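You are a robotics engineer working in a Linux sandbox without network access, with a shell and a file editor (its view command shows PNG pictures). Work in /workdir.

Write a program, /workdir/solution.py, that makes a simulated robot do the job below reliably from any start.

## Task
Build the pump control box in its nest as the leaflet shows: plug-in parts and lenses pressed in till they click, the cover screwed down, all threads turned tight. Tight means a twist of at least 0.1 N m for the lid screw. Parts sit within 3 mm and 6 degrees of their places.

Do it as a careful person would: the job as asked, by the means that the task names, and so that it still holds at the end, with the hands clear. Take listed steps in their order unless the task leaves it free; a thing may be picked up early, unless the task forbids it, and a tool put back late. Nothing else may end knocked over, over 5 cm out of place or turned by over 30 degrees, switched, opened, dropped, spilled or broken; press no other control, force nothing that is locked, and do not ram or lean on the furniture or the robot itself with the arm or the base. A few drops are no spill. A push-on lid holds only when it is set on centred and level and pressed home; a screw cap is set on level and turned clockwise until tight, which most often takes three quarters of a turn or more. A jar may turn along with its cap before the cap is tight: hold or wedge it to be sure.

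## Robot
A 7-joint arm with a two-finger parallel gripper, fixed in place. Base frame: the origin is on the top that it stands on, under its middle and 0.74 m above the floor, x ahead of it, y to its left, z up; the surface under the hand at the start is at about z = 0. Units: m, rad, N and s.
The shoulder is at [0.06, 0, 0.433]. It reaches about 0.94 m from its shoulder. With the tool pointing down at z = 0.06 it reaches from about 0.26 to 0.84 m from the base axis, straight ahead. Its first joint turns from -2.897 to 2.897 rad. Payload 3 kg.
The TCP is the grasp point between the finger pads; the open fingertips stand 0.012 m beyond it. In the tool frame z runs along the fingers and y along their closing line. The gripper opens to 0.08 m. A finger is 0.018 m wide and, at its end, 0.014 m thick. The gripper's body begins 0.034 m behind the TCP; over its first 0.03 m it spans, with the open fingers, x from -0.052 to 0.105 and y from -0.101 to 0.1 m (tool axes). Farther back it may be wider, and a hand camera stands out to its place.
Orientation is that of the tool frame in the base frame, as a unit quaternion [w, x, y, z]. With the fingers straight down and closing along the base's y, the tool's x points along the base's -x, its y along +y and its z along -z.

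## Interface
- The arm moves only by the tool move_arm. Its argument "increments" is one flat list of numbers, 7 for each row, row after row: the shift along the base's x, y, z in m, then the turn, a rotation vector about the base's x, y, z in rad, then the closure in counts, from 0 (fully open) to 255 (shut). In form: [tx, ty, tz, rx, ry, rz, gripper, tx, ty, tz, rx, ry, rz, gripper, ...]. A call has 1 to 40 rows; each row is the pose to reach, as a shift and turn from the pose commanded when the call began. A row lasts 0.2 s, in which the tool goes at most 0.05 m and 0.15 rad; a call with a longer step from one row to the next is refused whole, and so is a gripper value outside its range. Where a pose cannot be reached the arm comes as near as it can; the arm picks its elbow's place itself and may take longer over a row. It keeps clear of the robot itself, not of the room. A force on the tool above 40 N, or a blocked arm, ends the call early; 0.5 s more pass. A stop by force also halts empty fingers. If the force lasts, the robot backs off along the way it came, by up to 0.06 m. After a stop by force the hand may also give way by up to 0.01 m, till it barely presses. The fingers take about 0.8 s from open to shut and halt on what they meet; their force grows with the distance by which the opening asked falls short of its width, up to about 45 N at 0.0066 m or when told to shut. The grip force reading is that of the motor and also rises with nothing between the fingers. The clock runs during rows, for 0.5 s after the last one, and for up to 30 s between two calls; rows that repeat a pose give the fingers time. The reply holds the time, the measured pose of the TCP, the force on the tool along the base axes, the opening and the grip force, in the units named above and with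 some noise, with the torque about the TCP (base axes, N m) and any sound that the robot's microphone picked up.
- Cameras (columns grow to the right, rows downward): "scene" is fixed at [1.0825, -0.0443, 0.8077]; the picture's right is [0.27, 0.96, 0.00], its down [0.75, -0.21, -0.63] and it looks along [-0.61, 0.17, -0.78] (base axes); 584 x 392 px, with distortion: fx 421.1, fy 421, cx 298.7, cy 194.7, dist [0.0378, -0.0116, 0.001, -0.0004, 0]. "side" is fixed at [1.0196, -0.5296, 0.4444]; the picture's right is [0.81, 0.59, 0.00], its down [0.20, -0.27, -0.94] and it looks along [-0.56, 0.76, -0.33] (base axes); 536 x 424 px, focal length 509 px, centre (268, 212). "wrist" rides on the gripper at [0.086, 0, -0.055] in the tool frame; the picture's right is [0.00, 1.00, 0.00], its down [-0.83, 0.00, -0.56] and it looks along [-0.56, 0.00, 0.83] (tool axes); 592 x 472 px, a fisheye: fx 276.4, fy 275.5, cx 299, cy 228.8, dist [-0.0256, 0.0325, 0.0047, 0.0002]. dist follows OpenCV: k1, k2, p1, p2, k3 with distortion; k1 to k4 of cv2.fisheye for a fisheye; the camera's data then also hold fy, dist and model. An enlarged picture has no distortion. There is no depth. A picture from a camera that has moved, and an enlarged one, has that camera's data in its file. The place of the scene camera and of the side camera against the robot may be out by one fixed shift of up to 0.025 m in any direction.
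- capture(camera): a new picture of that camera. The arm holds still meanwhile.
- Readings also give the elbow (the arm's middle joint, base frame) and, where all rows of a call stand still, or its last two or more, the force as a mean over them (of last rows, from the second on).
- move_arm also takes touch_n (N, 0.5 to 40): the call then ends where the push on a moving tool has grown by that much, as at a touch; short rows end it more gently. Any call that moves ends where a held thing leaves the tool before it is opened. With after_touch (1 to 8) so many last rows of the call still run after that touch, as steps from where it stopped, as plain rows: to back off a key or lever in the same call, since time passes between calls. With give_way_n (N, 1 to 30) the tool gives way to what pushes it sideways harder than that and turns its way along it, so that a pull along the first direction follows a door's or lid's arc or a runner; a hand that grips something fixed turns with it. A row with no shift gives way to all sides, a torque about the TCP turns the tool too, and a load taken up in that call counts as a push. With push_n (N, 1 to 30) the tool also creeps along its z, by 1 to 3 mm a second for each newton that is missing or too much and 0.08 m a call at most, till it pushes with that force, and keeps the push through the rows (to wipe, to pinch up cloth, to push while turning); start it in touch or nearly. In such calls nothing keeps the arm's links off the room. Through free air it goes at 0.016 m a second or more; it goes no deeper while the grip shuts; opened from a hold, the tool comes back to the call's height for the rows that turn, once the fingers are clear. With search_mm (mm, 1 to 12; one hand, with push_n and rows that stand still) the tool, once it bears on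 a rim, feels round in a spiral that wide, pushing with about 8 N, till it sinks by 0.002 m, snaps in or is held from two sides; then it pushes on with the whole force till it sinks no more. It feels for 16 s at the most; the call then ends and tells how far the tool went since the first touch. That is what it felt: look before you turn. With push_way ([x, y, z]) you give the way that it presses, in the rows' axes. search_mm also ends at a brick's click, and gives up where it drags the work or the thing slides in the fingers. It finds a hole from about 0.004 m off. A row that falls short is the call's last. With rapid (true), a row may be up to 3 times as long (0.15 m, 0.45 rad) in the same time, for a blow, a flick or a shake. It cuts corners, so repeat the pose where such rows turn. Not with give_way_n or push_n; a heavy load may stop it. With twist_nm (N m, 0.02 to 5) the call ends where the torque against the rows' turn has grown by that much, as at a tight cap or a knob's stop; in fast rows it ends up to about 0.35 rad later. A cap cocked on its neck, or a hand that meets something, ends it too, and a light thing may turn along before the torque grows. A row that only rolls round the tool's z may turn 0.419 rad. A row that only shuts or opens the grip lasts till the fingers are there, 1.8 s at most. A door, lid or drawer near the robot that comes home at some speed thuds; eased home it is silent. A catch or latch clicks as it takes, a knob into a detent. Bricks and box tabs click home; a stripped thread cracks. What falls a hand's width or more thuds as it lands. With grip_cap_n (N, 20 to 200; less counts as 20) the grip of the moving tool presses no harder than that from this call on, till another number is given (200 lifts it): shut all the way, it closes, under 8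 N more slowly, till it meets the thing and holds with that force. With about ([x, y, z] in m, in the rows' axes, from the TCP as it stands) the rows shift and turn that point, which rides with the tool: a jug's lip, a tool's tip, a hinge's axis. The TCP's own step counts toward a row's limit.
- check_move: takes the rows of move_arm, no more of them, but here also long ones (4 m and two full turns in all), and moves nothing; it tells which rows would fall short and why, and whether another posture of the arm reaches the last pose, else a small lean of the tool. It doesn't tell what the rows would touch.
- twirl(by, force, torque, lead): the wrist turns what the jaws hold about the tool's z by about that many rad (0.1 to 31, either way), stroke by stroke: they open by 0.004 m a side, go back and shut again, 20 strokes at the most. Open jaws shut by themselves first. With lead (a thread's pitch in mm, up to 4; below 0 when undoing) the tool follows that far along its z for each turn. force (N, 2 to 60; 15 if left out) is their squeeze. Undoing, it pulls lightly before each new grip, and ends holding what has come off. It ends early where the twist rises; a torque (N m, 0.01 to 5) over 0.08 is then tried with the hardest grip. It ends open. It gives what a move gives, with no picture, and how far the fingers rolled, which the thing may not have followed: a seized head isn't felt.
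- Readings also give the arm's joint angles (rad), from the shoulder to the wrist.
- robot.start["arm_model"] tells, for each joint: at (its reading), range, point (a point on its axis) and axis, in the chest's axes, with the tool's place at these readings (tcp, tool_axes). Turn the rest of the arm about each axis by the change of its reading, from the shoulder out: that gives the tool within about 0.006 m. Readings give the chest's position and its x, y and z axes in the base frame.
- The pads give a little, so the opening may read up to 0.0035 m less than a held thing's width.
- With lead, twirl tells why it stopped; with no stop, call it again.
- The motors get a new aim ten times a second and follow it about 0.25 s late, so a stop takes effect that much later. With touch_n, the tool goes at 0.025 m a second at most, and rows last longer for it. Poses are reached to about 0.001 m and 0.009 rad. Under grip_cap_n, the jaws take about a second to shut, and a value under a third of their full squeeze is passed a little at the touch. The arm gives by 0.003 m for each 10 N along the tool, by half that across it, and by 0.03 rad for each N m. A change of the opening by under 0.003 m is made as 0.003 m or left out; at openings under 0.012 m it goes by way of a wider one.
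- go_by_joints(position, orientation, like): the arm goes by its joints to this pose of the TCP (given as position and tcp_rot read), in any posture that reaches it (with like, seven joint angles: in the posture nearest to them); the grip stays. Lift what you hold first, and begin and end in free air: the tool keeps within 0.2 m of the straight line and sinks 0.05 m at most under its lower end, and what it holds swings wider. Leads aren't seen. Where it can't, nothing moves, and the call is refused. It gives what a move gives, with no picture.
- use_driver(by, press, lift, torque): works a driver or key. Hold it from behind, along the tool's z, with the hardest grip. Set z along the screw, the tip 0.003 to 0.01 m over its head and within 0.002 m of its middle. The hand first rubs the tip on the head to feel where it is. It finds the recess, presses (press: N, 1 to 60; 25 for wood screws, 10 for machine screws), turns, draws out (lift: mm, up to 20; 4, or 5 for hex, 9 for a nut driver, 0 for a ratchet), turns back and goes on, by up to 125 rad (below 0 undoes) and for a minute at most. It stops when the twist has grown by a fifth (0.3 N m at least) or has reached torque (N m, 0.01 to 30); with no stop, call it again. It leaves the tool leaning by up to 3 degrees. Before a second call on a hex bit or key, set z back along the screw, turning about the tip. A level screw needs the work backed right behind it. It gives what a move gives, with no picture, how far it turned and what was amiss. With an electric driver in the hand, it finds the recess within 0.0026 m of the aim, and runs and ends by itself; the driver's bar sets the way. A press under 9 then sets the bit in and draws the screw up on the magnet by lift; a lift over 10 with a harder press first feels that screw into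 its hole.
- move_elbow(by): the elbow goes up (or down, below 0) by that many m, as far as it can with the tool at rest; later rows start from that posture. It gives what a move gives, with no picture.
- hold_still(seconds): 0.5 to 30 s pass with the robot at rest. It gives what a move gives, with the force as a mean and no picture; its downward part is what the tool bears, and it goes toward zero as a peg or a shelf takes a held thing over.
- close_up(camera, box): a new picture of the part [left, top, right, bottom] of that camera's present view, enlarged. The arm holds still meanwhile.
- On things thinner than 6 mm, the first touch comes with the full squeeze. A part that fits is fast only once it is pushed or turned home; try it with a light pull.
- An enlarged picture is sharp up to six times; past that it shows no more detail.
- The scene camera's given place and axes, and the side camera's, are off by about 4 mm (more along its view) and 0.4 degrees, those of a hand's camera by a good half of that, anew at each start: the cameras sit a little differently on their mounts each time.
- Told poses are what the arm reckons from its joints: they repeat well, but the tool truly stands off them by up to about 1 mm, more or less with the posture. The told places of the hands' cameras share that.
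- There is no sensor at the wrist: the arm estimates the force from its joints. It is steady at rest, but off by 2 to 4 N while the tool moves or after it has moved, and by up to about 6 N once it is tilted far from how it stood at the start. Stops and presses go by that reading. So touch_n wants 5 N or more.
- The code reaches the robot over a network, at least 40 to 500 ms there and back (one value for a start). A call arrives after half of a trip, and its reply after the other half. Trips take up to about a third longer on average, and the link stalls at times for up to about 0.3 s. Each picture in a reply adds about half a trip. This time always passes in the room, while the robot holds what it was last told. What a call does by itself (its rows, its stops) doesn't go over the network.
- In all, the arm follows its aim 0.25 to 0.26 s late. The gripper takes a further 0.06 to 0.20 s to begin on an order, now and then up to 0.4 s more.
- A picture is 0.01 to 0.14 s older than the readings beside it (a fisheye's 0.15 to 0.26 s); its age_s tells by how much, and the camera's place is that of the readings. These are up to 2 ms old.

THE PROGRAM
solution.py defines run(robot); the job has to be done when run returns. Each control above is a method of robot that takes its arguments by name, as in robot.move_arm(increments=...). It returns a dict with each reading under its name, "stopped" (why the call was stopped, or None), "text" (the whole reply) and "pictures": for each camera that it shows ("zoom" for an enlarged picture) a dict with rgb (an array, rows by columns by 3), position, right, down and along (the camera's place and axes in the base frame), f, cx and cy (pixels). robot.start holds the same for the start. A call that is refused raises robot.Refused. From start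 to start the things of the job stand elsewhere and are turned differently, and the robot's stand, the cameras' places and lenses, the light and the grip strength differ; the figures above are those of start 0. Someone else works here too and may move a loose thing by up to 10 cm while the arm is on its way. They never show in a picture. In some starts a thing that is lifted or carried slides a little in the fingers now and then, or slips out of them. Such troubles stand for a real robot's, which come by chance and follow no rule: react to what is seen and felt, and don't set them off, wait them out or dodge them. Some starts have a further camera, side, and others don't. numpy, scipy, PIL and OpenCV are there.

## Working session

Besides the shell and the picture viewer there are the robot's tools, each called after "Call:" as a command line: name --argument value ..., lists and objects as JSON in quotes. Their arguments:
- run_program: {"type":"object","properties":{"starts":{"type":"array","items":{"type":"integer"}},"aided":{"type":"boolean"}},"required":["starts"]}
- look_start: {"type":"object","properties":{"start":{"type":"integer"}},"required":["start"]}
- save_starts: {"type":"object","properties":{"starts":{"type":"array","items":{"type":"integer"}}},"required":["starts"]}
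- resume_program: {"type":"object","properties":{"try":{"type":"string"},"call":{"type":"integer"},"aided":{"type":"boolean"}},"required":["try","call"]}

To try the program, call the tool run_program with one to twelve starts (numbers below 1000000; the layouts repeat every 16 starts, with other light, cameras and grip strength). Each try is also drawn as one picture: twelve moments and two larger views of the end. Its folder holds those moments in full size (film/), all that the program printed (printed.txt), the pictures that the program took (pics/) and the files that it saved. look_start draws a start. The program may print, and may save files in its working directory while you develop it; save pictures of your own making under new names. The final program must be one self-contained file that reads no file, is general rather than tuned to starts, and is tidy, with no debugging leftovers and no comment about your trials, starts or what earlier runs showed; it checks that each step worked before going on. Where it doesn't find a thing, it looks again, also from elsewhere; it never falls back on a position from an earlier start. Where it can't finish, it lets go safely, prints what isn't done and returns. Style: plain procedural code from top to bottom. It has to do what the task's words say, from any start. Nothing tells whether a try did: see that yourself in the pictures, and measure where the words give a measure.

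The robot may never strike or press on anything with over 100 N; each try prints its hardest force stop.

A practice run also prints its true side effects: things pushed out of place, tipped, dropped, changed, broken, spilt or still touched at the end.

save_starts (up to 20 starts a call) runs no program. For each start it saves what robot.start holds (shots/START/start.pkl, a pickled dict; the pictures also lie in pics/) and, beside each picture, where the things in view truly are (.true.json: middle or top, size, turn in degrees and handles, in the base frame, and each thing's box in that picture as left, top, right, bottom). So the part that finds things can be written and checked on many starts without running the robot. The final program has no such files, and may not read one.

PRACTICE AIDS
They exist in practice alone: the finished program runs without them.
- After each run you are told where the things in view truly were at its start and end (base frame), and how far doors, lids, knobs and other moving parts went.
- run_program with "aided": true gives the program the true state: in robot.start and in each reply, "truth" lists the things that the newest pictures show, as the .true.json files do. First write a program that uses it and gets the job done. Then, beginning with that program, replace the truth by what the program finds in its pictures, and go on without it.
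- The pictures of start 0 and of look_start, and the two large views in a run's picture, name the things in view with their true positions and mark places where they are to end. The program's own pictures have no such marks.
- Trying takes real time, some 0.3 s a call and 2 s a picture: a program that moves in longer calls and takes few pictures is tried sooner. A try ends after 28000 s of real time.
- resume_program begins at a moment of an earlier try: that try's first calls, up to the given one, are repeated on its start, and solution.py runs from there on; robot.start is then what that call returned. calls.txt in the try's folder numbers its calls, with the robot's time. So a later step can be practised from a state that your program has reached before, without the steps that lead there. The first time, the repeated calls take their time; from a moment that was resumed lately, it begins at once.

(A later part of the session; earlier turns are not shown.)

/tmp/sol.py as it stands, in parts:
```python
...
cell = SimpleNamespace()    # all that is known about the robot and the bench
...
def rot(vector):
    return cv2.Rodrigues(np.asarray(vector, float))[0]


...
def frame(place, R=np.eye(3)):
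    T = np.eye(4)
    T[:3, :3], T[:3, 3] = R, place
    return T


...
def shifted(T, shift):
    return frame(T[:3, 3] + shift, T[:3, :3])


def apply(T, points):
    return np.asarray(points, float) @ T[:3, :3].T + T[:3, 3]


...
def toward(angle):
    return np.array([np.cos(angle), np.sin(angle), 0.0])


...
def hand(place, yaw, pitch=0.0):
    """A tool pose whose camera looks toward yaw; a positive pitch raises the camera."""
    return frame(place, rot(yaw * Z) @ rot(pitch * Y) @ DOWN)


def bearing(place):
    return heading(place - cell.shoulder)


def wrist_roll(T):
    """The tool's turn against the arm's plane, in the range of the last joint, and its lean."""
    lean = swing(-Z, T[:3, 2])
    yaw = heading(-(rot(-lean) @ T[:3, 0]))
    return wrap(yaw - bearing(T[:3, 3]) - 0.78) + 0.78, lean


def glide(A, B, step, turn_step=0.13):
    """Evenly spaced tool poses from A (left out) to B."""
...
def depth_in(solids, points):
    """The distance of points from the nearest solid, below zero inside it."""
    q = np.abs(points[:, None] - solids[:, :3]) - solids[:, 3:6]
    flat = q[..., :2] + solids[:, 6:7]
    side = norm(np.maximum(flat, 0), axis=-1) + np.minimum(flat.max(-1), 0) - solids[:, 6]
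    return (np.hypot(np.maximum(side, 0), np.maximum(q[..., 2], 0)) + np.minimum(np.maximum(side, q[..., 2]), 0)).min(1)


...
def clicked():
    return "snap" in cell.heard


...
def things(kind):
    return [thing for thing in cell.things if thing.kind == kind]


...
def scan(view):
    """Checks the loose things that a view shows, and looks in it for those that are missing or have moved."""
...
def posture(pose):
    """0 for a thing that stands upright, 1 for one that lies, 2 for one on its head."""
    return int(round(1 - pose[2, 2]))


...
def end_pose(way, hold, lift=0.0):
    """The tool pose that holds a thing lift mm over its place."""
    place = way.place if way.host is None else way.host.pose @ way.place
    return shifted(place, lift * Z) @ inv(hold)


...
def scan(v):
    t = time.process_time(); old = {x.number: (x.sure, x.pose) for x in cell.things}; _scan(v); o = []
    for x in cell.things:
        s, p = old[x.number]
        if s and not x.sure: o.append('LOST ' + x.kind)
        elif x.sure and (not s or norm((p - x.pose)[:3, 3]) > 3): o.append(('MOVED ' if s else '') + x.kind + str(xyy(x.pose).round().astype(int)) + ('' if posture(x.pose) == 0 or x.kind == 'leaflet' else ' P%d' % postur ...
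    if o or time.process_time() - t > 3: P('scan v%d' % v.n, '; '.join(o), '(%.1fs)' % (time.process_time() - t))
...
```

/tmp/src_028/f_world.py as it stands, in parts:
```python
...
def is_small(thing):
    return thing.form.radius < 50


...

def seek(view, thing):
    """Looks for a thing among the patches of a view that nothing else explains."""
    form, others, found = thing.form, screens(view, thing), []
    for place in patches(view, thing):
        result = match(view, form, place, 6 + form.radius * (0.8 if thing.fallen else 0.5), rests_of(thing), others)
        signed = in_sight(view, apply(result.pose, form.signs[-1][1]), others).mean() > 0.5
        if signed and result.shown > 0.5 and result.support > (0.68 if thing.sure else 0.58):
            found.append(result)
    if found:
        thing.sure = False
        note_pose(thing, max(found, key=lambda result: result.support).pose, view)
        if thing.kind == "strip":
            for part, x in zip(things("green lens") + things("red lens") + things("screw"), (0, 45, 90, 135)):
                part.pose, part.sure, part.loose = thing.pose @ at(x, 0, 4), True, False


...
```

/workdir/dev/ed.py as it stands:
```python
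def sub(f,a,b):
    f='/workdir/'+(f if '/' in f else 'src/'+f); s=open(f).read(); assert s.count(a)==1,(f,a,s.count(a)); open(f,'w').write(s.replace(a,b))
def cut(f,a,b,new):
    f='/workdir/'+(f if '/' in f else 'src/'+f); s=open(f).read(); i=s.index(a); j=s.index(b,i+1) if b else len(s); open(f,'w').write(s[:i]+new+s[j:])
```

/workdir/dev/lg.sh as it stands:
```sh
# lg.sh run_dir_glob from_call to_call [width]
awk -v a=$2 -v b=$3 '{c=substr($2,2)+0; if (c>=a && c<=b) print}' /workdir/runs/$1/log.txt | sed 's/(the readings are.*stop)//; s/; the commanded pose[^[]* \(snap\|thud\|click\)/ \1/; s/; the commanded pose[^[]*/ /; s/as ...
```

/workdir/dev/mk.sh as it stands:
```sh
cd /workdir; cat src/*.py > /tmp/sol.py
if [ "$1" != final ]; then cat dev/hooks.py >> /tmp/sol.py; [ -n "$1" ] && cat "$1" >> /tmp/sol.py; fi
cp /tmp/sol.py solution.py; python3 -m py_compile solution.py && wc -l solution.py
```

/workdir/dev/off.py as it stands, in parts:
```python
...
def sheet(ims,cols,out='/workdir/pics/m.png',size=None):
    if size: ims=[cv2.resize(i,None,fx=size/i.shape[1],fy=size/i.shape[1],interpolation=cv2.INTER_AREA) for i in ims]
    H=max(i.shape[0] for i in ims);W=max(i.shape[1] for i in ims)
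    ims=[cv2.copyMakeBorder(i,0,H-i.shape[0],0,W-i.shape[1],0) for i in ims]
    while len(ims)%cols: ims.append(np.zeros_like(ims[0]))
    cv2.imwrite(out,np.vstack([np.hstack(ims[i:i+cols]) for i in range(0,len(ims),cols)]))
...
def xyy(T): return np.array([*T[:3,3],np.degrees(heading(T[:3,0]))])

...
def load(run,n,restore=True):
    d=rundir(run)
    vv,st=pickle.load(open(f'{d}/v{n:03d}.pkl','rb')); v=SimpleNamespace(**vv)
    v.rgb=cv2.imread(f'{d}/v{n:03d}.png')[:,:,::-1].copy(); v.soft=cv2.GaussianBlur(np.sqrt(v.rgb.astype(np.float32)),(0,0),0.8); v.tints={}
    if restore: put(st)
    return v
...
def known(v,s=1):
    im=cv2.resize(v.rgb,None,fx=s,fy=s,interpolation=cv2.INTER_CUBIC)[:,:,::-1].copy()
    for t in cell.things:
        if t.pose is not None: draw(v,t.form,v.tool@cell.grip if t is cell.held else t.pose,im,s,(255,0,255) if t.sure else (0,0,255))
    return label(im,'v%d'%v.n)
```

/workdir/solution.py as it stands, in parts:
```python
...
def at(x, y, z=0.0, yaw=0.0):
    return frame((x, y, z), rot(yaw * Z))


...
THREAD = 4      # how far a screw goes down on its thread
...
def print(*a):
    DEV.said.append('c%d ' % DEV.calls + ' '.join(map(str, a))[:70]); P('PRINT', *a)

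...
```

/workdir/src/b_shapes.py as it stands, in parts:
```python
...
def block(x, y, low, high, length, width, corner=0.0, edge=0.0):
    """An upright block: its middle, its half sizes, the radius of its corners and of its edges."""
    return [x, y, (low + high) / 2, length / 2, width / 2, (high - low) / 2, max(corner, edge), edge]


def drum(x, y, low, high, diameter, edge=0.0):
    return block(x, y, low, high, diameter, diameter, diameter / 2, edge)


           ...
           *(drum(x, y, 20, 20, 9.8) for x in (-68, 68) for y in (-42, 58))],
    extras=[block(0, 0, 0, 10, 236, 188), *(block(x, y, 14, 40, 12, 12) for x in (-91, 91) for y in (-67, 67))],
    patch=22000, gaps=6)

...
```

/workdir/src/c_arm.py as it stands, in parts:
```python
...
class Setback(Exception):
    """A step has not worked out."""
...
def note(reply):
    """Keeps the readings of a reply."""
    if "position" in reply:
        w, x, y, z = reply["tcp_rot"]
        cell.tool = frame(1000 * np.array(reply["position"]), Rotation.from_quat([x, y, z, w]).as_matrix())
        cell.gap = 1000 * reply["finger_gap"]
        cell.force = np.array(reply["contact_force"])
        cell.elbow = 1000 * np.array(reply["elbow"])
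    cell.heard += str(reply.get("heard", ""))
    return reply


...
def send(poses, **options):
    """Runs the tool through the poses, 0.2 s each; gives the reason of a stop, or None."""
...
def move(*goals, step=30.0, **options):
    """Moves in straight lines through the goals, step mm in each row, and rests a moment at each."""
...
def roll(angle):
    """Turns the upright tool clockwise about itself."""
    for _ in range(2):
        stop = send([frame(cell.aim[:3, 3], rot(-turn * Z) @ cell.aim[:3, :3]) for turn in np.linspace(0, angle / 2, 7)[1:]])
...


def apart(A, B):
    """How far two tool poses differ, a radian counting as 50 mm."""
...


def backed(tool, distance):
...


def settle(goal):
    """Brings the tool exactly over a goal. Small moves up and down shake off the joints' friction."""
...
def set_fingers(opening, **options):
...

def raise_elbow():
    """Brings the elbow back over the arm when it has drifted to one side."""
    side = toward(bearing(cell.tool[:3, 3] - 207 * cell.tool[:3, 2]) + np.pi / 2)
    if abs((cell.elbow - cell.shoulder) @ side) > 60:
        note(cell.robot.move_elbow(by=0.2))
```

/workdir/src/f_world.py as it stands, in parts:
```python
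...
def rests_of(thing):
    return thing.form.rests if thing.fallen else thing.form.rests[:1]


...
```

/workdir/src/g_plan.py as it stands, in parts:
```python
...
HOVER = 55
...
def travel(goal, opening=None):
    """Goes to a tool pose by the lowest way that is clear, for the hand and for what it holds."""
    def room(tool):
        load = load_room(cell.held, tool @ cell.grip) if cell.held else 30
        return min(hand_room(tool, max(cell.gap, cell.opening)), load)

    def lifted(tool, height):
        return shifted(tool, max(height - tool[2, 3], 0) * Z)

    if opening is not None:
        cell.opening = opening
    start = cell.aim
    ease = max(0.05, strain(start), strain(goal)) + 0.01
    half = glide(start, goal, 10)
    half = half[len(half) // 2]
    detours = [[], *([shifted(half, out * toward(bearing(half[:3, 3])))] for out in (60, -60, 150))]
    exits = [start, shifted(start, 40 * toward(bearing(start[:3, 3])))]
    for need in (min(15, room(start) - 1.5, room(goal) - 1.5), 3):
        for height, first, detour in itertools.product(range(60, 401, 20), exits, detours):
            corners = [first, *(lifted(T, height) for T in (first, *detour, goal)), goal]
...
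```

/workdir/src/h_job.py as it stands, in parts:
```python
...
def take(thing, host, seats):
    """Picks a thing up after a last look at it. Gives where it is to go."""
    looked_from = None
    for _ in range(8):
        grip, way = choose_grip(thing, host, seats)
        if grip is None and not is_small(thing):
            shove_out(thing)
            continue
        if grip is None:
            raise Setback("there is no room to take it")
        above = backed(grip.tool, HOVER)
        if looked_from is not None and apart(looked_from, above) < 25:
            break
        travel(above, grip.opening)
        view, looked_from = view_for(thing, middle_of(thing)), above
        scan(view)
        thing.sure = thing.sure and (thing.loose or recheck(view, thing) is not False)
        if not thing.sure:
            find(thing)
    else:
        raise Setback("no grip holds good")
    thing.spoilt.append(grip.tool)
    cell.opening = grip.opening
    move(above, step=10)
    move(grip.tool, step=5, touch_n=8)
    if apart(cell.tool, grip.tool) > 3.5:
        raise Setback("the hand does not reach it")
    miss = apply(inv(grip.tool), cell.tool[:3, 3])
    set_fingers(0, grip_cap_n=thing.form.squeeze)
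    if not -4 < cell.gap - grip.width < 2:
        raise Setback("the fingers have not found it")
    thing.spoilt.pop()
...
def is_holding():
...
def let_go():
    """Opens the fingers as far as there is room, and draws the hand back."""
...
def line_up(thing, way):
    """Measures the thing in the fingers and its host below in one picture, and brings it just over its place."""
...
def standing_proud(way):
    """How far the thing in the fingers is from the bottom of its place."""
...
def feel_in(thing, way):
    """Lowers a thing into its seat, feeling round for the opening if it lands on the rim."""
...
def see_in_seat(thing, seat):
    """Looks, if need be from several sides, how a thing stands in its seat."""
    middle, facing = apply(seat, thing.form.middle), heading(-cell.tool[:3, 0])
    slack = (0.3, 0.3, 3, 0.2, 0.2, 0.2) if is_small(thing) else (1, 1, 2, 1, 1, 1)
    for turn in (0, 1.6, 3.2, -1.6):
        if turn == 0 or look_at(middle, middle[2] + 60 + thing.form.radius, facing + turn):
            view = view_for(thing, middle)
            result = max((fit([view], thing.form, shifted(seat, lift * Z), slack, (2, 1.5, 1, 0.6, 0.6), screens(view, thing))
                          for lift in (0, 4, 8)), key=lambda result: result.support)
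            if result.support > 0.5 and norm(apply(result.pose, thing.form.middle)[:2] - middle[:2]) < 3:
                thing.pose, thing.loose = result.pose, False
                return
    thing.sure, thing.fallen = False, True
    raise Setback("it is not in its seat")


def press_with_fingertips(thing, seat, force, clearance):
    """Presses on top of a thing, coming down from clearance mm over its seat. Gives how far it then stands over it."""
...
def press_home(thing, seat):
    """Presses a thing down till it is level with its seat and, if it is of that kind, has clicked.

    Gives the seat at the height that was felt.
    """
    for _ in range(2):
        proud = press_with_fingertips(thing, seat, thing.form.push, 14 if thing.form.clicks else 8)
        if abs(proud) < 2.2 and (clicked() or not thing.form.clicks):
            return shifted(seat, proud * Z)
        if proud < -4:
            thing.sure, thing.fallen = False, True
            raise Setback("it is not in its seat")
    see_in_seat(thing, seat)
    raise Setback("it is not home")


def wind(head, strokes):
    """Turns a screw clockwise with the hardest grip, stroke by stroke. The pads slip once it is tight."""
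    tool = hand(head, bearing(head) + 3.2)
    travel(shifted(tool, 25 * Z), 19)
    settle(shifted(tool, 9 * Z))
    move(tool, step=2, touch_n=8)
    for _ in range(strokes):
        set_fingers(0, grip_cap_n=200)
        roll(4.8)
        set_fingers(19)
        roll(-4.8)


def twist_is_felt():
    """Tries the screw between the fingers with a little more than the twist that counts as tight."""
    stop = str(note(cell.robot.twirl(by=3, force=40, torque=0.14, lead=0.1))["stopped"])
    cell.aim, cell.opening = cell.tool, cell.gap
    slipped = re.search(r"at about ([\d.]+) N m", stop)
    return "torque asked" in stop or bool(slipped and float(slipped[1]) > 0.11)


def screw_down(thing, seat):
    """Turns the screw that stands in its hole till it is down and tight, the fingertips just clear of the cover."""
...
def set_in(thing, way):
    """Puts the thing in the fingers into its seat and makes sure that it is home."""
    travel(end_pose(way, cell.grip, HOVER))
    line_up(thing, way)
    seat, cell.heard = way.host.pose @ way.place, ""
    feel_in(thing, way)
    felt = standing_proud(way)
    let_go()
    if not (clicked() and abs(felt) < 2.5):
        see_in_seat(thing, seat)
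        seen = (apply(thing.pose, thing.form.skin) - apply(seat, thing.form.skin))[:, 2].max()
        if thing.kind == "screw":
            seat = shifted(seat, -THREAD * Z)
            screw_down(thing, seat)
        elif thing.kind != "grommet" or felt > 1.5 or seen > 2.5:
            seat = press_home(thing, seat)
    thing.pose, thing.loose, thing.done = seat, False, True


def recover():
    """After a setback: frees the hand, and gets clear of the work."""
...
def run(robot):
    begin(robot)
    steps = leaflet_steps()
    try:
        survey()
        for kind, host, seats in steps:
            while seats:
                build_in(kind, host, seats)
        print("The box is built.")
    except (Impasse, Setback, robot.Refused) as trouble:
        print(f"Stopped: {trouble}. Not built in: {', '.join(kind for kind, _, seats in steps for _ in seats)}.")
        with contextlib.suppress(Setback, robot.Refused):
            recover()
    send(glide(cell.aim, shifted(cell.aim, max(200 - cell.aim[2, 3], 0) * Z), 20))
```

View /workdir/pics/m.png

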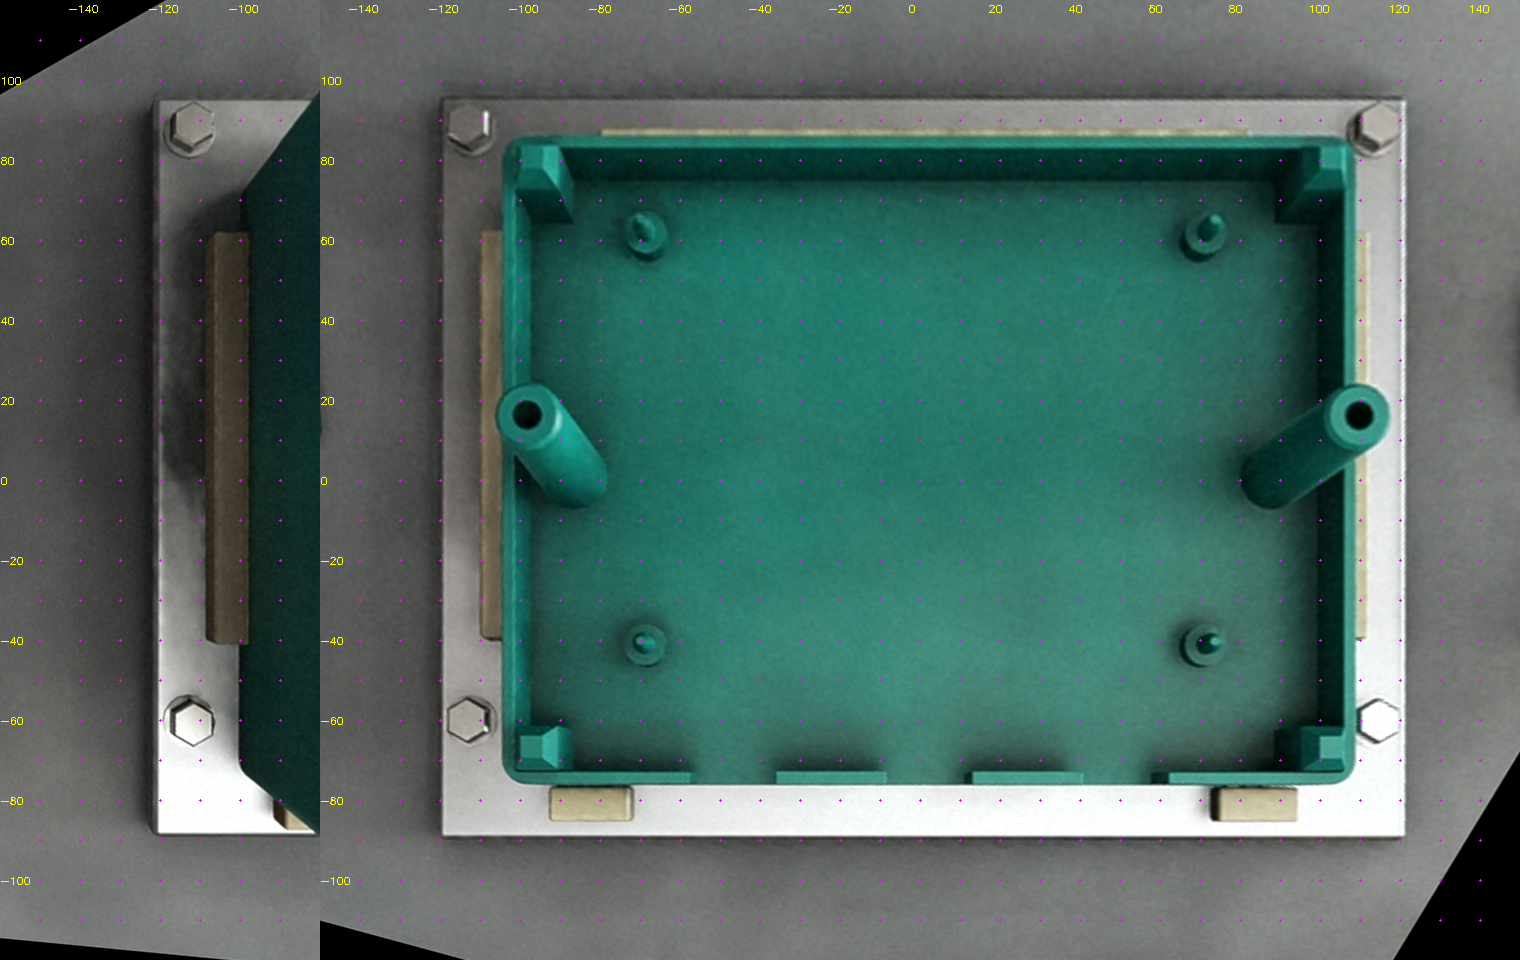

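```bash
cd /workdir; cp -r src /tmp/src_033; cat > /tmp/p.py <<'E'
exec(open('/workdir/dev/ed.py').read())
sub('b_shapes.py','''    extras=[block(0, 0, 0, 10, 236, 188), *(block(x, y, 14, 40, 12, 12) for x in (-91, 91) for y in (-67, 67))],
''','''    extras=[block(0, 4, 0, 10, 241, 184), *(block(x, y, 14, 40, 12, 12) for x in (-91, 91) for y in (-67, 67)),
            *(drum(x, y, 10, 16, 13) for x in (-112, 112) for y in (-60, 87)), block(0, 80.5, 10, 18, 160, 8),
            *(block(side * 104.5, 11, 10, 18, 8, 102) for side in (-1, 1)),
            *(block(side * 82, -80.5, 10, 18, 21, 8) for side in (-1, 1))],
''')
sub('f_world.py','''    return thing.form.rests if thing.fallen else thing.form.rests[:1]
''','''    """The ways in which a thing may rest. A screw does not stand on its tip."""
    return thing.form.rests[thing.kind == "screw":] if thing.fallen else thing.form.rests[:1]
''')
sub('c_arm.py','''        cell.elbow = 1000 * np.array(reply["elbow"])
''','''        cell.elbow, cell.joints = 1000 * np.array(reply["elbow"]), reply["joint angles"]
''')
sub('c_arm.py','''def raise_elbow():
    """Brings the elbow back over the arm when it has drifted to one side."""
    side = toward(bearing(cell.tool[:3, 3] - 207 * cell.tool[:3, 2]) + np.pi / 2)
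    if abs((cell.elbow - cell.shoulder) @ side) > 60:
        note(cell.robot.move_elbow(by=0.2))
''','''def raise_elbow():
    """Brings the elbow back over the arm when it has drifted to one side."""
    side = toward(bearing(cell.tool[:3, 3] - 207 * cell.tool[:3, 2]) + np.pi / 2)
    if abs((cell.elbow - cell.shoulder) @ side) > 60 and abs(cell.joints[4]) < np.pi / 2:
        note(cell.robot.move_elbow(by=0.2))


def rise_to(height):
    send(glide(cell.aim, shifted(cell.aim, max(height - cell.aim[2, 3], 0) * Z), 20))


def turn_wrist_back():
    """Near the robot the wrist may turn over, and then reaches little. It is brought back high over the bench."""
    rise_to(150)
    way, turn = bearing(cell.tool[:3, 3]), np.clip(wrist_roll(cell.tool)[0], -1.5, 3)
    goal = hand(cell.shoulder * [1, 1, 0] + 400 * toward(way) + 340 * Z, way + turn)
    note(cell.robot.go_by_joints(position=list(goal[:3, 3] / 1000),
                                 orientation=list(np.roll(Rotation.from_matrix(goal[:3, :3]).as_quat(), 1)),
                                 like=[way, -0.3, 0, 2.65, 0, 0.75, -turn]))
    cell.aim = cell.tool
''')
sub('g_plan.py','''    if opening is not None:
        cell.opening = opening
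''','''    if abs(cell.joints[4]) > 2:
        turn_wrist_back()
    if opening is not None:
        cell.opening = opening
''')
sub('h_job.py','''    send(glide(cell.aim, shifted(cell.aim, max(200 - cell.aim[2, 3], 0) * Z), 20))''','''    rise_to(200)''')
sub('h_job.py','''        if grip is None:
            raise Setback("there is no room to take it")
        above = backed(grip.tool, HOVER)
        if looked_from is not None and apart(looked_from, above) < 25:
            break
        travel(above, grip.opening)
''','''        if grip is None:
            thing.sure = False
            raise Setback("there is no room to take it")
        above = backed(grip.tool, HOVER)
        thing.spoilt.append(grip.tool)
        if looked_from is not None and apart(looked_from, above) < 25:
            break
        travel(above, grip.opening)
        thing.spoilt.pop()
''')
sub('h_job.py','''    thing.spoilt.append(grip.tool)
    cell.opening = grip.opening
''','''    cell.opening = grip.opening
''')
cut('h_job.py','def wind(','def twist_is_felt','''def wind(head, strokes):
    """Turns a screw clockwise with the hardest grip, stroke by stroke. The pads slip once it is tight."""
    tool = hand(head, bearing(head) + 3.0)
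    travel(shifted(tool, 25 * Z), 19)
    settle(shifted(tool, 9 * Z))
    move(tool, step=2, touch_n=8)
    for stroke in range(strokes):
        if stroke:
            move(shifted(cell.aim, 2 * Z))
            roll(-STROKE)
            move(tool)
        set_fingers(0, grip_cap_n=200)
        roll(STROKE)
        set_fingers(19)


''')
sub('h_job.py','''def twist_is_felt():
    """Tries the screw between the fingers with a little more than the twist that counts as tight."""
''','''def twist_is_felt():
    """Tries the screw between the fingers with a little more than the twist that counts as tight."""
    roll(-STROKE)
''')
E
python3 /tmp/p.py; grep -n "def screw_down" -A16 src/h_job.py; grep -n "c46[0-9]\|c47" runs/033_start17/log.txt | head; grep -rn "twirl" /tmp/src_028/*.py | head -3
```

```text
313:def screw_down(thing, seat):
314-    """Turns the screw that stands in its hole till it is down and tight, the fingertips just clear of the cover."""
315-    head = seat[:3, 3] + (thing.form.size[2] - 3.3 + 12) * Z
316-    for strokes in (6, 3, 3, 3):
317-        wind(head, strokes)
318-        tight = twist_is_felt()
319-        set_fingers(19)
320-        move(backed(cell.aim, 25), step=8)
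321-        if abs(press_with_fingertips(thing, seat, 6, THREAD + 4)) < 1.0 and tight:
322-            wind(head, 2)
323-            move(backed(cell.aim, 40), step=10)
324-            return
325-    see_in_seat(thing, seat)
326-    raise Setback("it does not come tight")
327-
328-
329-def set_in(thing, way):
161: 828 c464    twirl 0.942 2 [444.5 -69.5  87.5] [-1.1 -2.3  1.2]
162: 828 c464    >> the twist at the wrist rose to the torque asked for  [444.5 -69.5  87.5] gap 16.1 [-1.1 -2.3  1.2]
163: 846 c474 press 6 [444.7 -69.   90.6] F [ 0.6 -0.1  8.6] 
164: 849 c476 press_with_fingertips 0.2 
/tmp/src_028/h_job.py:295:    stop = str(note(cell.robot.twirl(by=3, force=40, torque=0.14, lead=0.1))["stopped"])
```

```bash
cd /workdir; cat > /tmp/p.py <<'E'
exec(open('/workdir/dev/ed.py').read())
cut('h_job.py','def wind(','def twist_is_felt','''def wind(head, strokes):
    """Turns a screw clockwise with the hardest grip, stroke by stroke. The pads slip once it is tight."""
    tool = hand(head, bearing(head) + 3.0)
    travel(shifted(tool, 25 * Z), 19)
    settle(shifted(tool, 9 * Z))
    move(tool, step=2, touch_n=8)
    for _ in range(strokes):
        set_fingers(0, grip_cap_n=200)
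        roll(4.6)
        set_fingers(19)
        move(shifted(cell.aim, 2 * Z))
        roll(-4.6)
        move(tool)


''')
sub('h_job.py','''    roll(-STROKE)
''','')
cut('h_job.py','def screw_down(','def set_in','''def screw_down(thing, seat):
    """Turns the screw that stands in its hole till it is down and tight, the fingertips just clear of the cover."""
    head = seat[:3, 3] + (thing.form.size[2] - 3.3 + 12) * Z

    def draw_off():
        set_fingers(19)
        rise_to(head[2] + 30)

    for strokes in (7, 3, 3, 3, 3):
        try:
            wind(head, strokes)
            tight = twist_is_felt()
            draw_off()
            if abs(press_with_fingertips(thing, seat, 6, THREAD + 4)) < 1.0 and tight:
                wind(head, 2)
                draw_off()
                return
        except Setback as trouble:
            print(f"screw: {trouble}")
            draw_off()
    see_in_seat(thing, seat)
    raise Setback("it does not come tight")


''')
E
python3 /tmp/p.py; cat > /tmp/e1.py <<'E'
def leaflet_steps():
    return [("grommet", cell.base, [at(0, -74.5, 14)])]
E
python3 dev/res.py 33_22 107; grep -n "def leaflet_steps" solution.py; cat > /tmp/e1.py <<'E'
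_st2 = leaflet_steps
def leaflet_steps(): return _st2()[:1]
E
cat runs/034*/solution.py | tail -22
```

```text
1607 solution.py
033_start22
1469:def leaflet_steps():
1604:def leaflet_steps():
    cell.lens = SimpleNamespace(**ST['lens']); cell.held = None
    cell.things = [SimpleNamespace(**{**vars(new_thing(t['number'], t['kind'])), **t}) for t in ST['things']]; cell.base = things('base')[0]
    cell.held = None if ST['held'] is None else cell.things[ST['held']]
def survey(): pass
_steps = leaflet_steps
def leaflet_steps():
    return [(k, h, [s for s in seats if not any(t.done and norm((t.pose - h.pose @ s)[:3, 3]) < 10 for t in things(k))]) for k, h, seats in _steps()]
_state = state
def state(): return dict(_state(), lens=ST['lens'])
def run(robot):
    begin(robot); t = [t for t in things('grommet') if posture(t.pose) == 1][0]
    t.pose = at(392.3, 112.1, 5.5, np.radians(108.6)) @ frame(0, rot(np.pi / 2 * X)); cell.opening = 40
    g, w = choose_grip(t, cell.base, [at(0, -74.5, 14)])
    above = backed(g.tool, HOVER)
    P(cell.tool, above, strain(above), strain(g.tool), wrist_roll(above))
    r = robot.check_move(increments=rows_for(glide(cell.aim, above, 60, 0.3))); P(r['text'])
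    try: travel(above, g.opening)
    except Setback as e: P(e)
    P(cell.tool)
    r = robot.check_move(increments=rows_for([above])); P(r['text'], list(r))
    #, j['range']) for j in ARM['joints']] if ARM else '')
ARM = None
```

```bash
cd /workdir; cat > /tmp/e1.py <<'E'
_st2 = leaflet_steps
def leaflet_steps(): return _st2()[:1]
def survey():
    t = [t for t in things('grommet') if posture(t.pose) == 1][0]
    t.pose = at(392.3, 112.1, 5.5, np.radians(108.6)) @ frame(0, rot(np.pi / 2 * X)); cell.opening = 40
E
python3 dev/res.py 33_22 107 /tmp/e1.py
```

```text
1612 solution.py
033_start22
```

Call:
resume_program --try "runs/033_start22" --call 107

```text
start 22: the program ran to its end; ended at 1823 s after 460 calls; force stops 0; side effects: none; picture: runs/037_start22/film.png
truly, at the start (base frame, m): cable grommet middle [0.336, 0.089, 0.009], turned 22.0 degrees; cable grommet middle [0.247, 0.167, 0.009], turned -6.0 degrees; cable grommet middle [0.17, 0.181, 0.009], turned 17.0 degrees; control board middle [0.209, 0.278, 0.014], turned 8.0 degrees; control box cover middle [-0.031, 0.375, 0.029], turned 18.0 degrees; mains plug middle [0.529, 0.07, 0.013], turned 38.0 degrees; motor plug middle [0.674, 0.083, 0.013], turned 29.0 degrees; sensor plug middle [0.75, 0.098, 0.013], turned 24.0 degrees; fuse carrier middle [0.832, 0.102, 0.012], turned -35.0 degrees; fuse carrier middle [0.827, 0.149, 0.012], turned -15.0 degrees; motor relay middle [0.622, 0.225, 0.018], turned 3.0 degrees; program module middle [0.699, 0.359, 0.016], turned 34.0 degrees; plug-in capacitor middle [0.629, 0.127, 0.022], turned 0.0 degrees; green lamp lens middle [0.625, 0.3, 0.014], turned -3.0 degrees; red lamp lens middle [0.67, 0.3, 0.014], turned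 0.0 degrees; lid screw middle [0.715, 0.3, 0.016], turned 0.0 degrees
truly, at the end (base frame, m): cable grommet middle [0.404, 0.191, 0.023], turned 0.0 degrees; cable grommet middle [0.45, 0.191, 0.023], turned 0.0 degrees; cable grommet middle [0.495, 0.191, 0.023], turned 0.0 degrees; control board middle [0.209, 0.278, 0.014], turned 8.0 degrees; control box cover middle [-0.031, 0.375, 0.029], turned 18.0 degrees; mains plug middle [0.529, 0.07, 0.013], turned 38.0 degrees; motor plug middle [0.674, 0.083, 0.013], turned 29.0 degrees; sensor plug middle [0.75, 0.098, 0.013], turned 24.0 degrees; fuse carrier middle [0.832, 0.102, 0.012], turned -35.0 degrees; fuse carrier middle [0.827, 0.149, 0.012], turned -15.0 degrees; motor relay middle [0.622, 0.225, 0.018], turned 3.0 degrees; program module middle [0.699, 0.359, 0.016], turned 34.0 degrees; plug-in capacitor middle [0.629, 0.127, 0.022], turned 0.0 degrees; green lamp lens middle [0.625, 0.3, 0.014], turned -3.0 degrees; red lamp lens middle [0.67, 0.3, 0.014], turned 0.0 degrees; lid screw middle [0.715, 0.3, 0.016], turned 0.0 degrees
real 1606 c175 grommet: it has left the fingers | c271 grommet: there is no room to take it | c355 grommet: there is no room to take it | c448 grommet: there is no room to take it | c567 Stopped: nowhere to be seen: grommet. Not built in: grommet.
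```

```bash
cd /workdir; sh dev/lg.sh 037_start22 0 280 150; sed -n 1,6p runs/037*/trace.txt | cut -c1-170; grep -n "c16[4-9] \|c17[0-7] " runs/037*/trace.txt | cut -c1-170
```

```text
c108 ==== grommet real 1
c108 grip grommet at [392.3 112.1 5.5 108.6] yaw -161 pitch -28 w 26 d 11 open 34 final False short 0 (3.0s)
c113 grip grommet at [391.3 110.9 5.5 108.5] yaw -162 pitch -28 w 26 d 11 open 34 final False short 0 (3.2s)
c117 take gap 25.7 (6.5s)
c124 grip grommet at [ 441.4 69.3 0. -124.4] yaw 56 pitch 0 w 11 d 12 open 23 
c127 grip grommet at [ 443.1 68.1 0. -124.1] yaw 56 pitch 0 w 11 d 12 open 23 
c131 take gap 10.6 
c135 check_grip v134 kept 0.78 slid 0.81 [-0.6 -0.1 0. ] [ 0. -0. 0.]
c135 fit line_up base v134 0.81/0.27 [ 0.5 -0.4 0. 0. 0. -0.1]
c141 press 6 [451.2 189.8 49.8] F [-0.1 1.7 6.5] 
c142 >> row 9: it sank and bears again, or is held from two sides [449.3 190.9 32. ] gap 10.6 [0.5 1.1 1.2]
c142 press 9 [449.3 190.9 32. ] F [0.5 1.1 1.2] 
c143 bear 14 1 [449.5 191. 31.9] F [-2.8 -0.2 12.3]
c145 feel_in proud 0.1 
c149 see_in_seat v148 0.82 [ 0. -0.7 -0.5 -0. 0. -0.1] 
c149 ==== grommet real 74
c149 grip grommet at [170.4 180.5 0. 16.6] yaw 17 pitch 45 w 11 d 8 open 23 final False short 0 
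c152 grip grommet at [170.5 180.5 0. 16.7] yaw 17 pitch 45 w 11 d 8 open 23 final False short 0 
c156 take gap 10.6 
c162 grip grommet at [441.9 69.1 0. -34.8] yaw -35 pitch 0 w 11 d 12 open 23 
c166 grip grommet at [442.7 68.9 0. -34.7] yaw -35 pitch 0 w 11 d 12 open 23 
c170 take gap 10.6 
c173 check_grip v172 kept 0.75 slid 0.77 [ 0. -0.3 0. ] [-0. 0. 0.]
c173 fit line_up base v172 0.78/0.38 [-0.7 0.4 0. 0. 0. -0.3]
c175 >> row 6: the held thing left the tool [495.8 189.8 46.1] gap 0.0 [ 1. 0. -0.4]
c175 press 6 [495.8 189.8 46.1] F [ 1. 0. -0.4] 
c175 PRINT grommet: it has left the fingers
c180 scan v179 (4.2s)
c183 scan v182 (6.4s)
c186 scan v185 (7.9s)
c197 scan v196 (10.3s)
c203 scan v202 (13.4s)
c206 scan v205 (4.7s)
c210 scan v209 (17.9s)
c213 scan v212 (6.6s)
c217 scan v216 (6.6s)
c225 scan v224 (4.1s)
c228 scan v227 MOVED sensor plug[614 293 0 90] (8.6s)
c231 scan v230 (3.3s)
c234 scan v233 (3.8s)
c237 scan v236 (40.8s)
c243 scan v242 (8.4s)
c252 scan v251 (4.0s)
c256 scan v255 (5.7s)
c259 scan v258 (8.8s)
c265 scan v264 (19.4s)
c268 scan v267 MOVED sensor plug[620 297 0 180] (21.7s)
c271 scan v270 grommet[ 683 96 13 -151] P1; MOVED sensor plug[751 97 0 24] (17.5s)
c271 grip none (12.3s)
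c271 PRINT grommet: there is no room to take it
c108 209.5 run/begin [400.7 114.9  69.2] roll 0.00 lean [0. 0.] gap 37.3 F [-0.4 -0.1 -2.5] q [0.48, 0.69, -0.28, 2.24, -2.47, -0.29, -0.72] 
c109 214.3 turn_wrist_back/rise_to [401.1 114.6 150.5] roll 3.14 lean [-0.1 -0.1] gap 40.3 F [-0.3 -0.7 -2.2] q [0.7, 0.51, -0.5, 2.3, -2.57, -0.45, -0.6] 
c110 218.7 travel/turn_wrist_back [438.9 126.9 339.7] roll 3.00 lean [ 0. -0.] gap 40.3 F [ 0.3  1.  -0.7] q [0.35, -0.31, -0.02, 2.67, -0.01, 0.79, -3.0] 
c111 221.4 travel/move [429.8 125.1  65.4] roll 3.14 lean [-8.6 26.5] gap 35.3 F [0.7 1.1 1.5] q [0.31, 0.6, 0.01, 2.33, -0.0, 0.7, -3.14] 
c112 222.6 enlarge/steady [429.9 125.1  65.5] roll 3.14 lean [-8.6 26.5] gap 35.3 F [0.7 1.1 1.5] q [0.31, 0.6, 0.01, 2.33, -0.0, 0.7, -3.14] 
c113 222.6 view_for/enlarge [429.9 125.1  65.5] roll 3.14 lean [-8.6 26.5] gap 35.3 F [0.7 1.1 1.5] q [] 
57:c164 325.7 travel/raise_elbow [441.6  69.5  72.8] roll -0.79 lean [-0.3  0.2] gap 22.4 F [-0.7 -0.9  0.9] q [0.29, 0.52, 0.0, 2.63, 0.48, -0.01, 0.42] out of reach, ap
58:c165 326.9 enlarge/steady [441.6  69.4  72.8] roll -0.79 lean [-0.2  0.2] gap 22.4 F [-0.7 -0.9  1. ] q [0.28, 0.52, 0.0, 2.63, 0.48, -0.01, 0.41] 
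59:c166 326.9 view_for/enlarge [441.6  69.4  72.8] roll -0.79 lean [-0.2  0.2] gap 22.4 F [-0.7 -0.9  1. ] q [] 
60:c167 328.6 take/move [442.5  68.9  72.8] roll -0.78 lean [-0.2  0.2] gap 22.4 F [-0.4  0.6  0.5] q [0.28, 0.53, 0.0, 2.62, 0.48, -0.01, 0.41] 
61:c168 331.7 take/move [442.9  68.5  17.9] roll -0.78 lean [-0.2  0.2] gap 22.4 F [-0.8  0.5  0.4] q [0.19, 0.72, 0.08, 2.53, 0.47, -0.12, 0.39] 
62:c169 333.2 take/set_fingers [442.9  68.5  17.9] roll -0.78 lean [-0.2  0.2] gap 10.6 F [-0.9  0.4  0.7] q [0.19, 0.72, 0.08, 2.53, 0.47, -0.12, 0.39] 
63:c170 335.0 take/move [442.2  69.4  72.9] roll -0.78 lean [-0.2  0.2] gap 10.6 F [ 1.8 -1.1 -1.6] q [0.28, 0.53, 0.0, 2.62, 0.48, -0.01, 0.41] 
64:c171 337.4 travel/move [497.7 189.8  87.1] roll -0.41 lean [ 0.  -0.2] gap 10.6 F [-0.3  1.2 -0.6] q [0.53, 0.56, -0.08, 2.4, 0.22, 0.18, 0.25] 
65:c172 338.6 enlarge/steady [497.7 189.8  87.1] roll -0.41 lean [ 0.  -0.2] gap 10.6 F [-0.4  1.2 -0.6] q [0.53, 0.56, -0.08, 2.4, 0.22, 0.18, 0.25] 
66:c173 338.6 view_for/enlarge [497.7 189.8  87.1] roll -0.41 lean [ 0.  -0.2] gap 10.6 F [-0.4  1.2 -0.6] q [] 
67:c174 340.9 settle/move [496.6 190.3  52.5] roll -0.41 lean [ 0.  -0.2] gap 10.6 F [-0.7  0.3  0.9] q [0.5, 0.67, -0.05, 2.35, 0.23, 0.12, 0.24] 
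68:c175 342.7 feel_in/press [495.8 189.8  46.1] roll -0.41 lean [ 0.  -0.2] gap 0.0 F [ 1.   0.  -0.4] q [0.5, 0.69, -0.04, 2.35, 0.23, 0.11, 0.24] 
69:c176 343.8 recover/set_fingers [495.8 190.   46.1] roll -0.41 lean [ 0.  -0.2] gap 4.0 F [ 1.   0.  -0.4] q [0.5, 0.69, -0.04, 2.35, 0.23, 0.11, 0.24] 
70:c177 345.4 build_in/recover [495.9 189.9  86.5] roll -0.41 lean [ 0.  -0.2] gap 4.0 F [-0.5  1.3 -2.2] q [0.53, 0.56, -0.08, 2.4, 0.22, 0.18, 0.25] 
```

```bash
cd /workdir; cat > /tmp/t.py <<'E'
exec(open('/workdir/dev/off.py').read())
ims=[]
for n in (179,227,267,270):
    v=load('37_22',n); scan(v); ims.append(known(v))
    print(n,[(t.kind,xyy(t.pose).round()) for t in cell.things if t.kind in('sensor plug','grommet')])
sheet(ims,2)
E
python3 /tmp/t.py
```

```text
179 [('grommet', array([ 451.,  190.,   14., -180.])), ('grommet', array([405., 190.,  14.,   0.])), ('grommet', array([495., 190.,  28.,  -0.])), ('sensor plug', array([751.,  97.,   0.,  23.]))]
227 [('grommet', array([ 451.,  190.,   14., -180.])), ('grommet', array([405., 190.,  14.,   0.])), ('grommet', array([495., 190.,  28.,  -0.])), ('sensor plug', array([614., 293.,   0.,  90.]))]
267 [('grommet', array([ 451.,  190.,   14., -180.])), ('grommet', array([405., 190.,  14.,   0.])), ('grommet', array([495., 190.,  28.,  -0.])), ('sensor plug', array([620., 297.,   0., 180.]))]
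270 [('grommet', array([ 451.,  190.,   14., -180.])), ('grommet', array([405., 190.,  14.,   0.])), ('grommet', array([ 683.,   96.,   13., -151.])), ('sensor plug', array([751.,  97.,   0.,  24.]))]
```

View /workdir/pics/m.png

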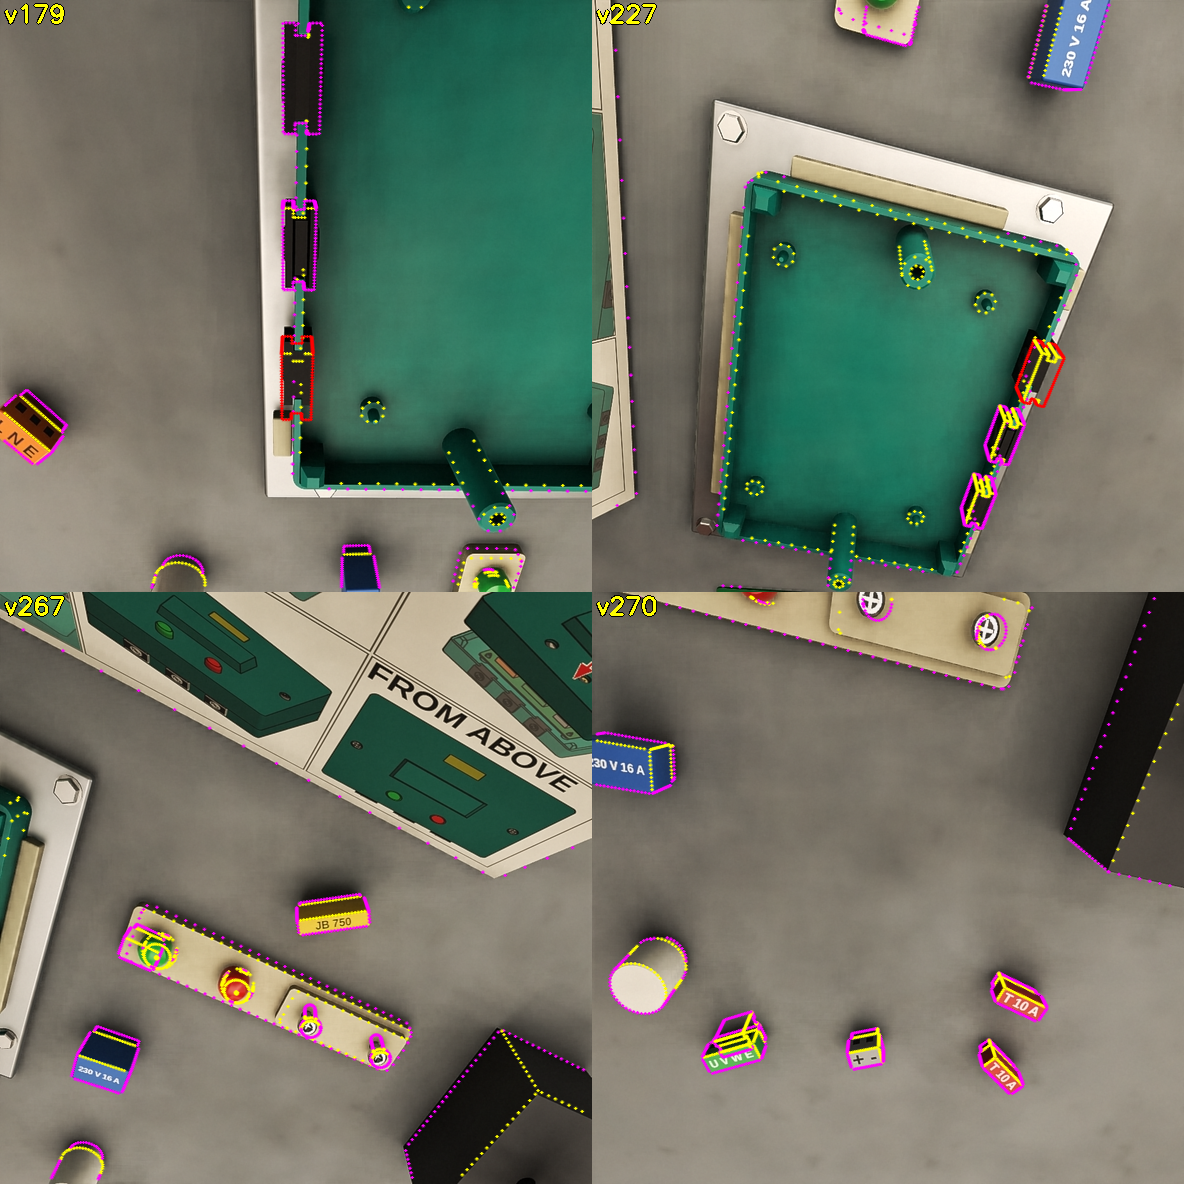

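```bash
cd /workdir; cat > /tmp/p.py <<'E'
exec(open('/workdir/dev/ed.py').read())
sub('f_world.py','''def seek(view, thing):''','''def collides(thing, pose):
    """Whether a thing at that pose would be inside something that is known to be there."""
    points = apply(pose, thing.form.skin)
    return any((depth_in(other.form.solids, apply(inv(other.pose), points)) < -2).mean() > 0.04
               for other in cell.things if other.sure and other not in (thing, cell.held))


def seek(view, thing):''')
sub('f_world.py','''        if signed and result.shown > 0.5 and result.support > (0.68 if thing.sure else 0.58):
''','''        clear = not (is_small(thing) and collides(thing, result.pose))
        if signed and clear and result.shown > 0.5 and result.support > (0.68 if thing.sure else 0.58):
''')
sub('h_job.py','''                thing.pose, thing.loose = result.pose, False
''','''                thing.pose, thing.sure, thing.loose = result.pose, True, False
''')
sub('h_job.py','''    for _ in range(2):
        proud = press_with_fingertips(thing, seat, thing.form.push, 14 if thing.form.clicks else 8)
        if abs(proud) < 2.2 and (clicked() or not thing.form.clicks):
''','''    for force in (thing.form.push, thing.form.push, 6):
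        proud = press_with_fingertips(thing, seat, force, 14 if thing.form.clicks else 8)
        if abs(proud) < 2.2 and (clicked() or not thing.form.clicks or force == 6):
''')
cut('h_job.py','def set_in(','    if not (clicked() and abs(felt)','''def set_in(thing, way):
    """Puts the thing in the fingers into its seat and makes sure that it is home. It may also have dropped in."""
    cell.heard = ""
    try:
        travel(end_pose(way, cell.grip, HOVER))
        line_up(thing, way)
        feel_in(thing, way)
        felt = standing_proud(way)
        let_go()
    except Setback:
        if is_holding() or norm((cell.tool - end_pose(way, cell.grip))[:2, 3]) > 10:
            raise
        felt = np.inf
        recover()
    seat = way.host.pose @ way.place
''')
E
python3 /tmp/p.py; grep -n "def set_in" -A32 src/h_job.py; sh dev/mk.sh
```

```text
335:def set_in(thing, way):
336-    """Puts the thing in the fingers into its seat and makes sure that it is home. It may also have dropped in."""
337-    cell.heard = ""
338-    try:
339-        travel(end_pose(way, cell.grip, HOVER))
340-        line_up(thing, way)
341-        feel_in(thing, way)
342-        felt = standing_proud(way)
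343-        let_go()
344-    except Setback:
345-        if is_holding() or norm((cell.tool - end_pose(way, cell.grip))[:2, 3]) > 10:
346-            raise
347-        felt = np.inf
348-        recover()
349-    seat = way.host.pose @ way.place
350-    if not (clicked() and abs(felt) < 2.5):
351-        see_in_seat(thing, seat)
352-        seen = (apply(thing.pose, thing.form.skin) - apply(seat, thing.form.skin))[:, 2].max()
353-        if thing.kind == "screw":
354-            seat = shifted(seat, -THREAD * Z)
355-            screw_down(thing, seat)
356-        elif thing.kind != "grommet" or felt > 1.5 or seen > 2.5:
357-            seat = press_home(thing, seat)
358-    thing.pose, thing.loose, thing.done = seat, False, True
359-
360-
361-def recover():
362-    """After a setback: frees the hand, and gets clear of the work."""
363-    thing = cell.held
364-    if cell.held and not is_holding():
365-        thing.pose, cell.held = cell.tool @ cell.grip, None
366-        thing.sure, thing.fallen = False, True
367-    if not cell.held and cell.opening == 0:
1605 solution.py
```

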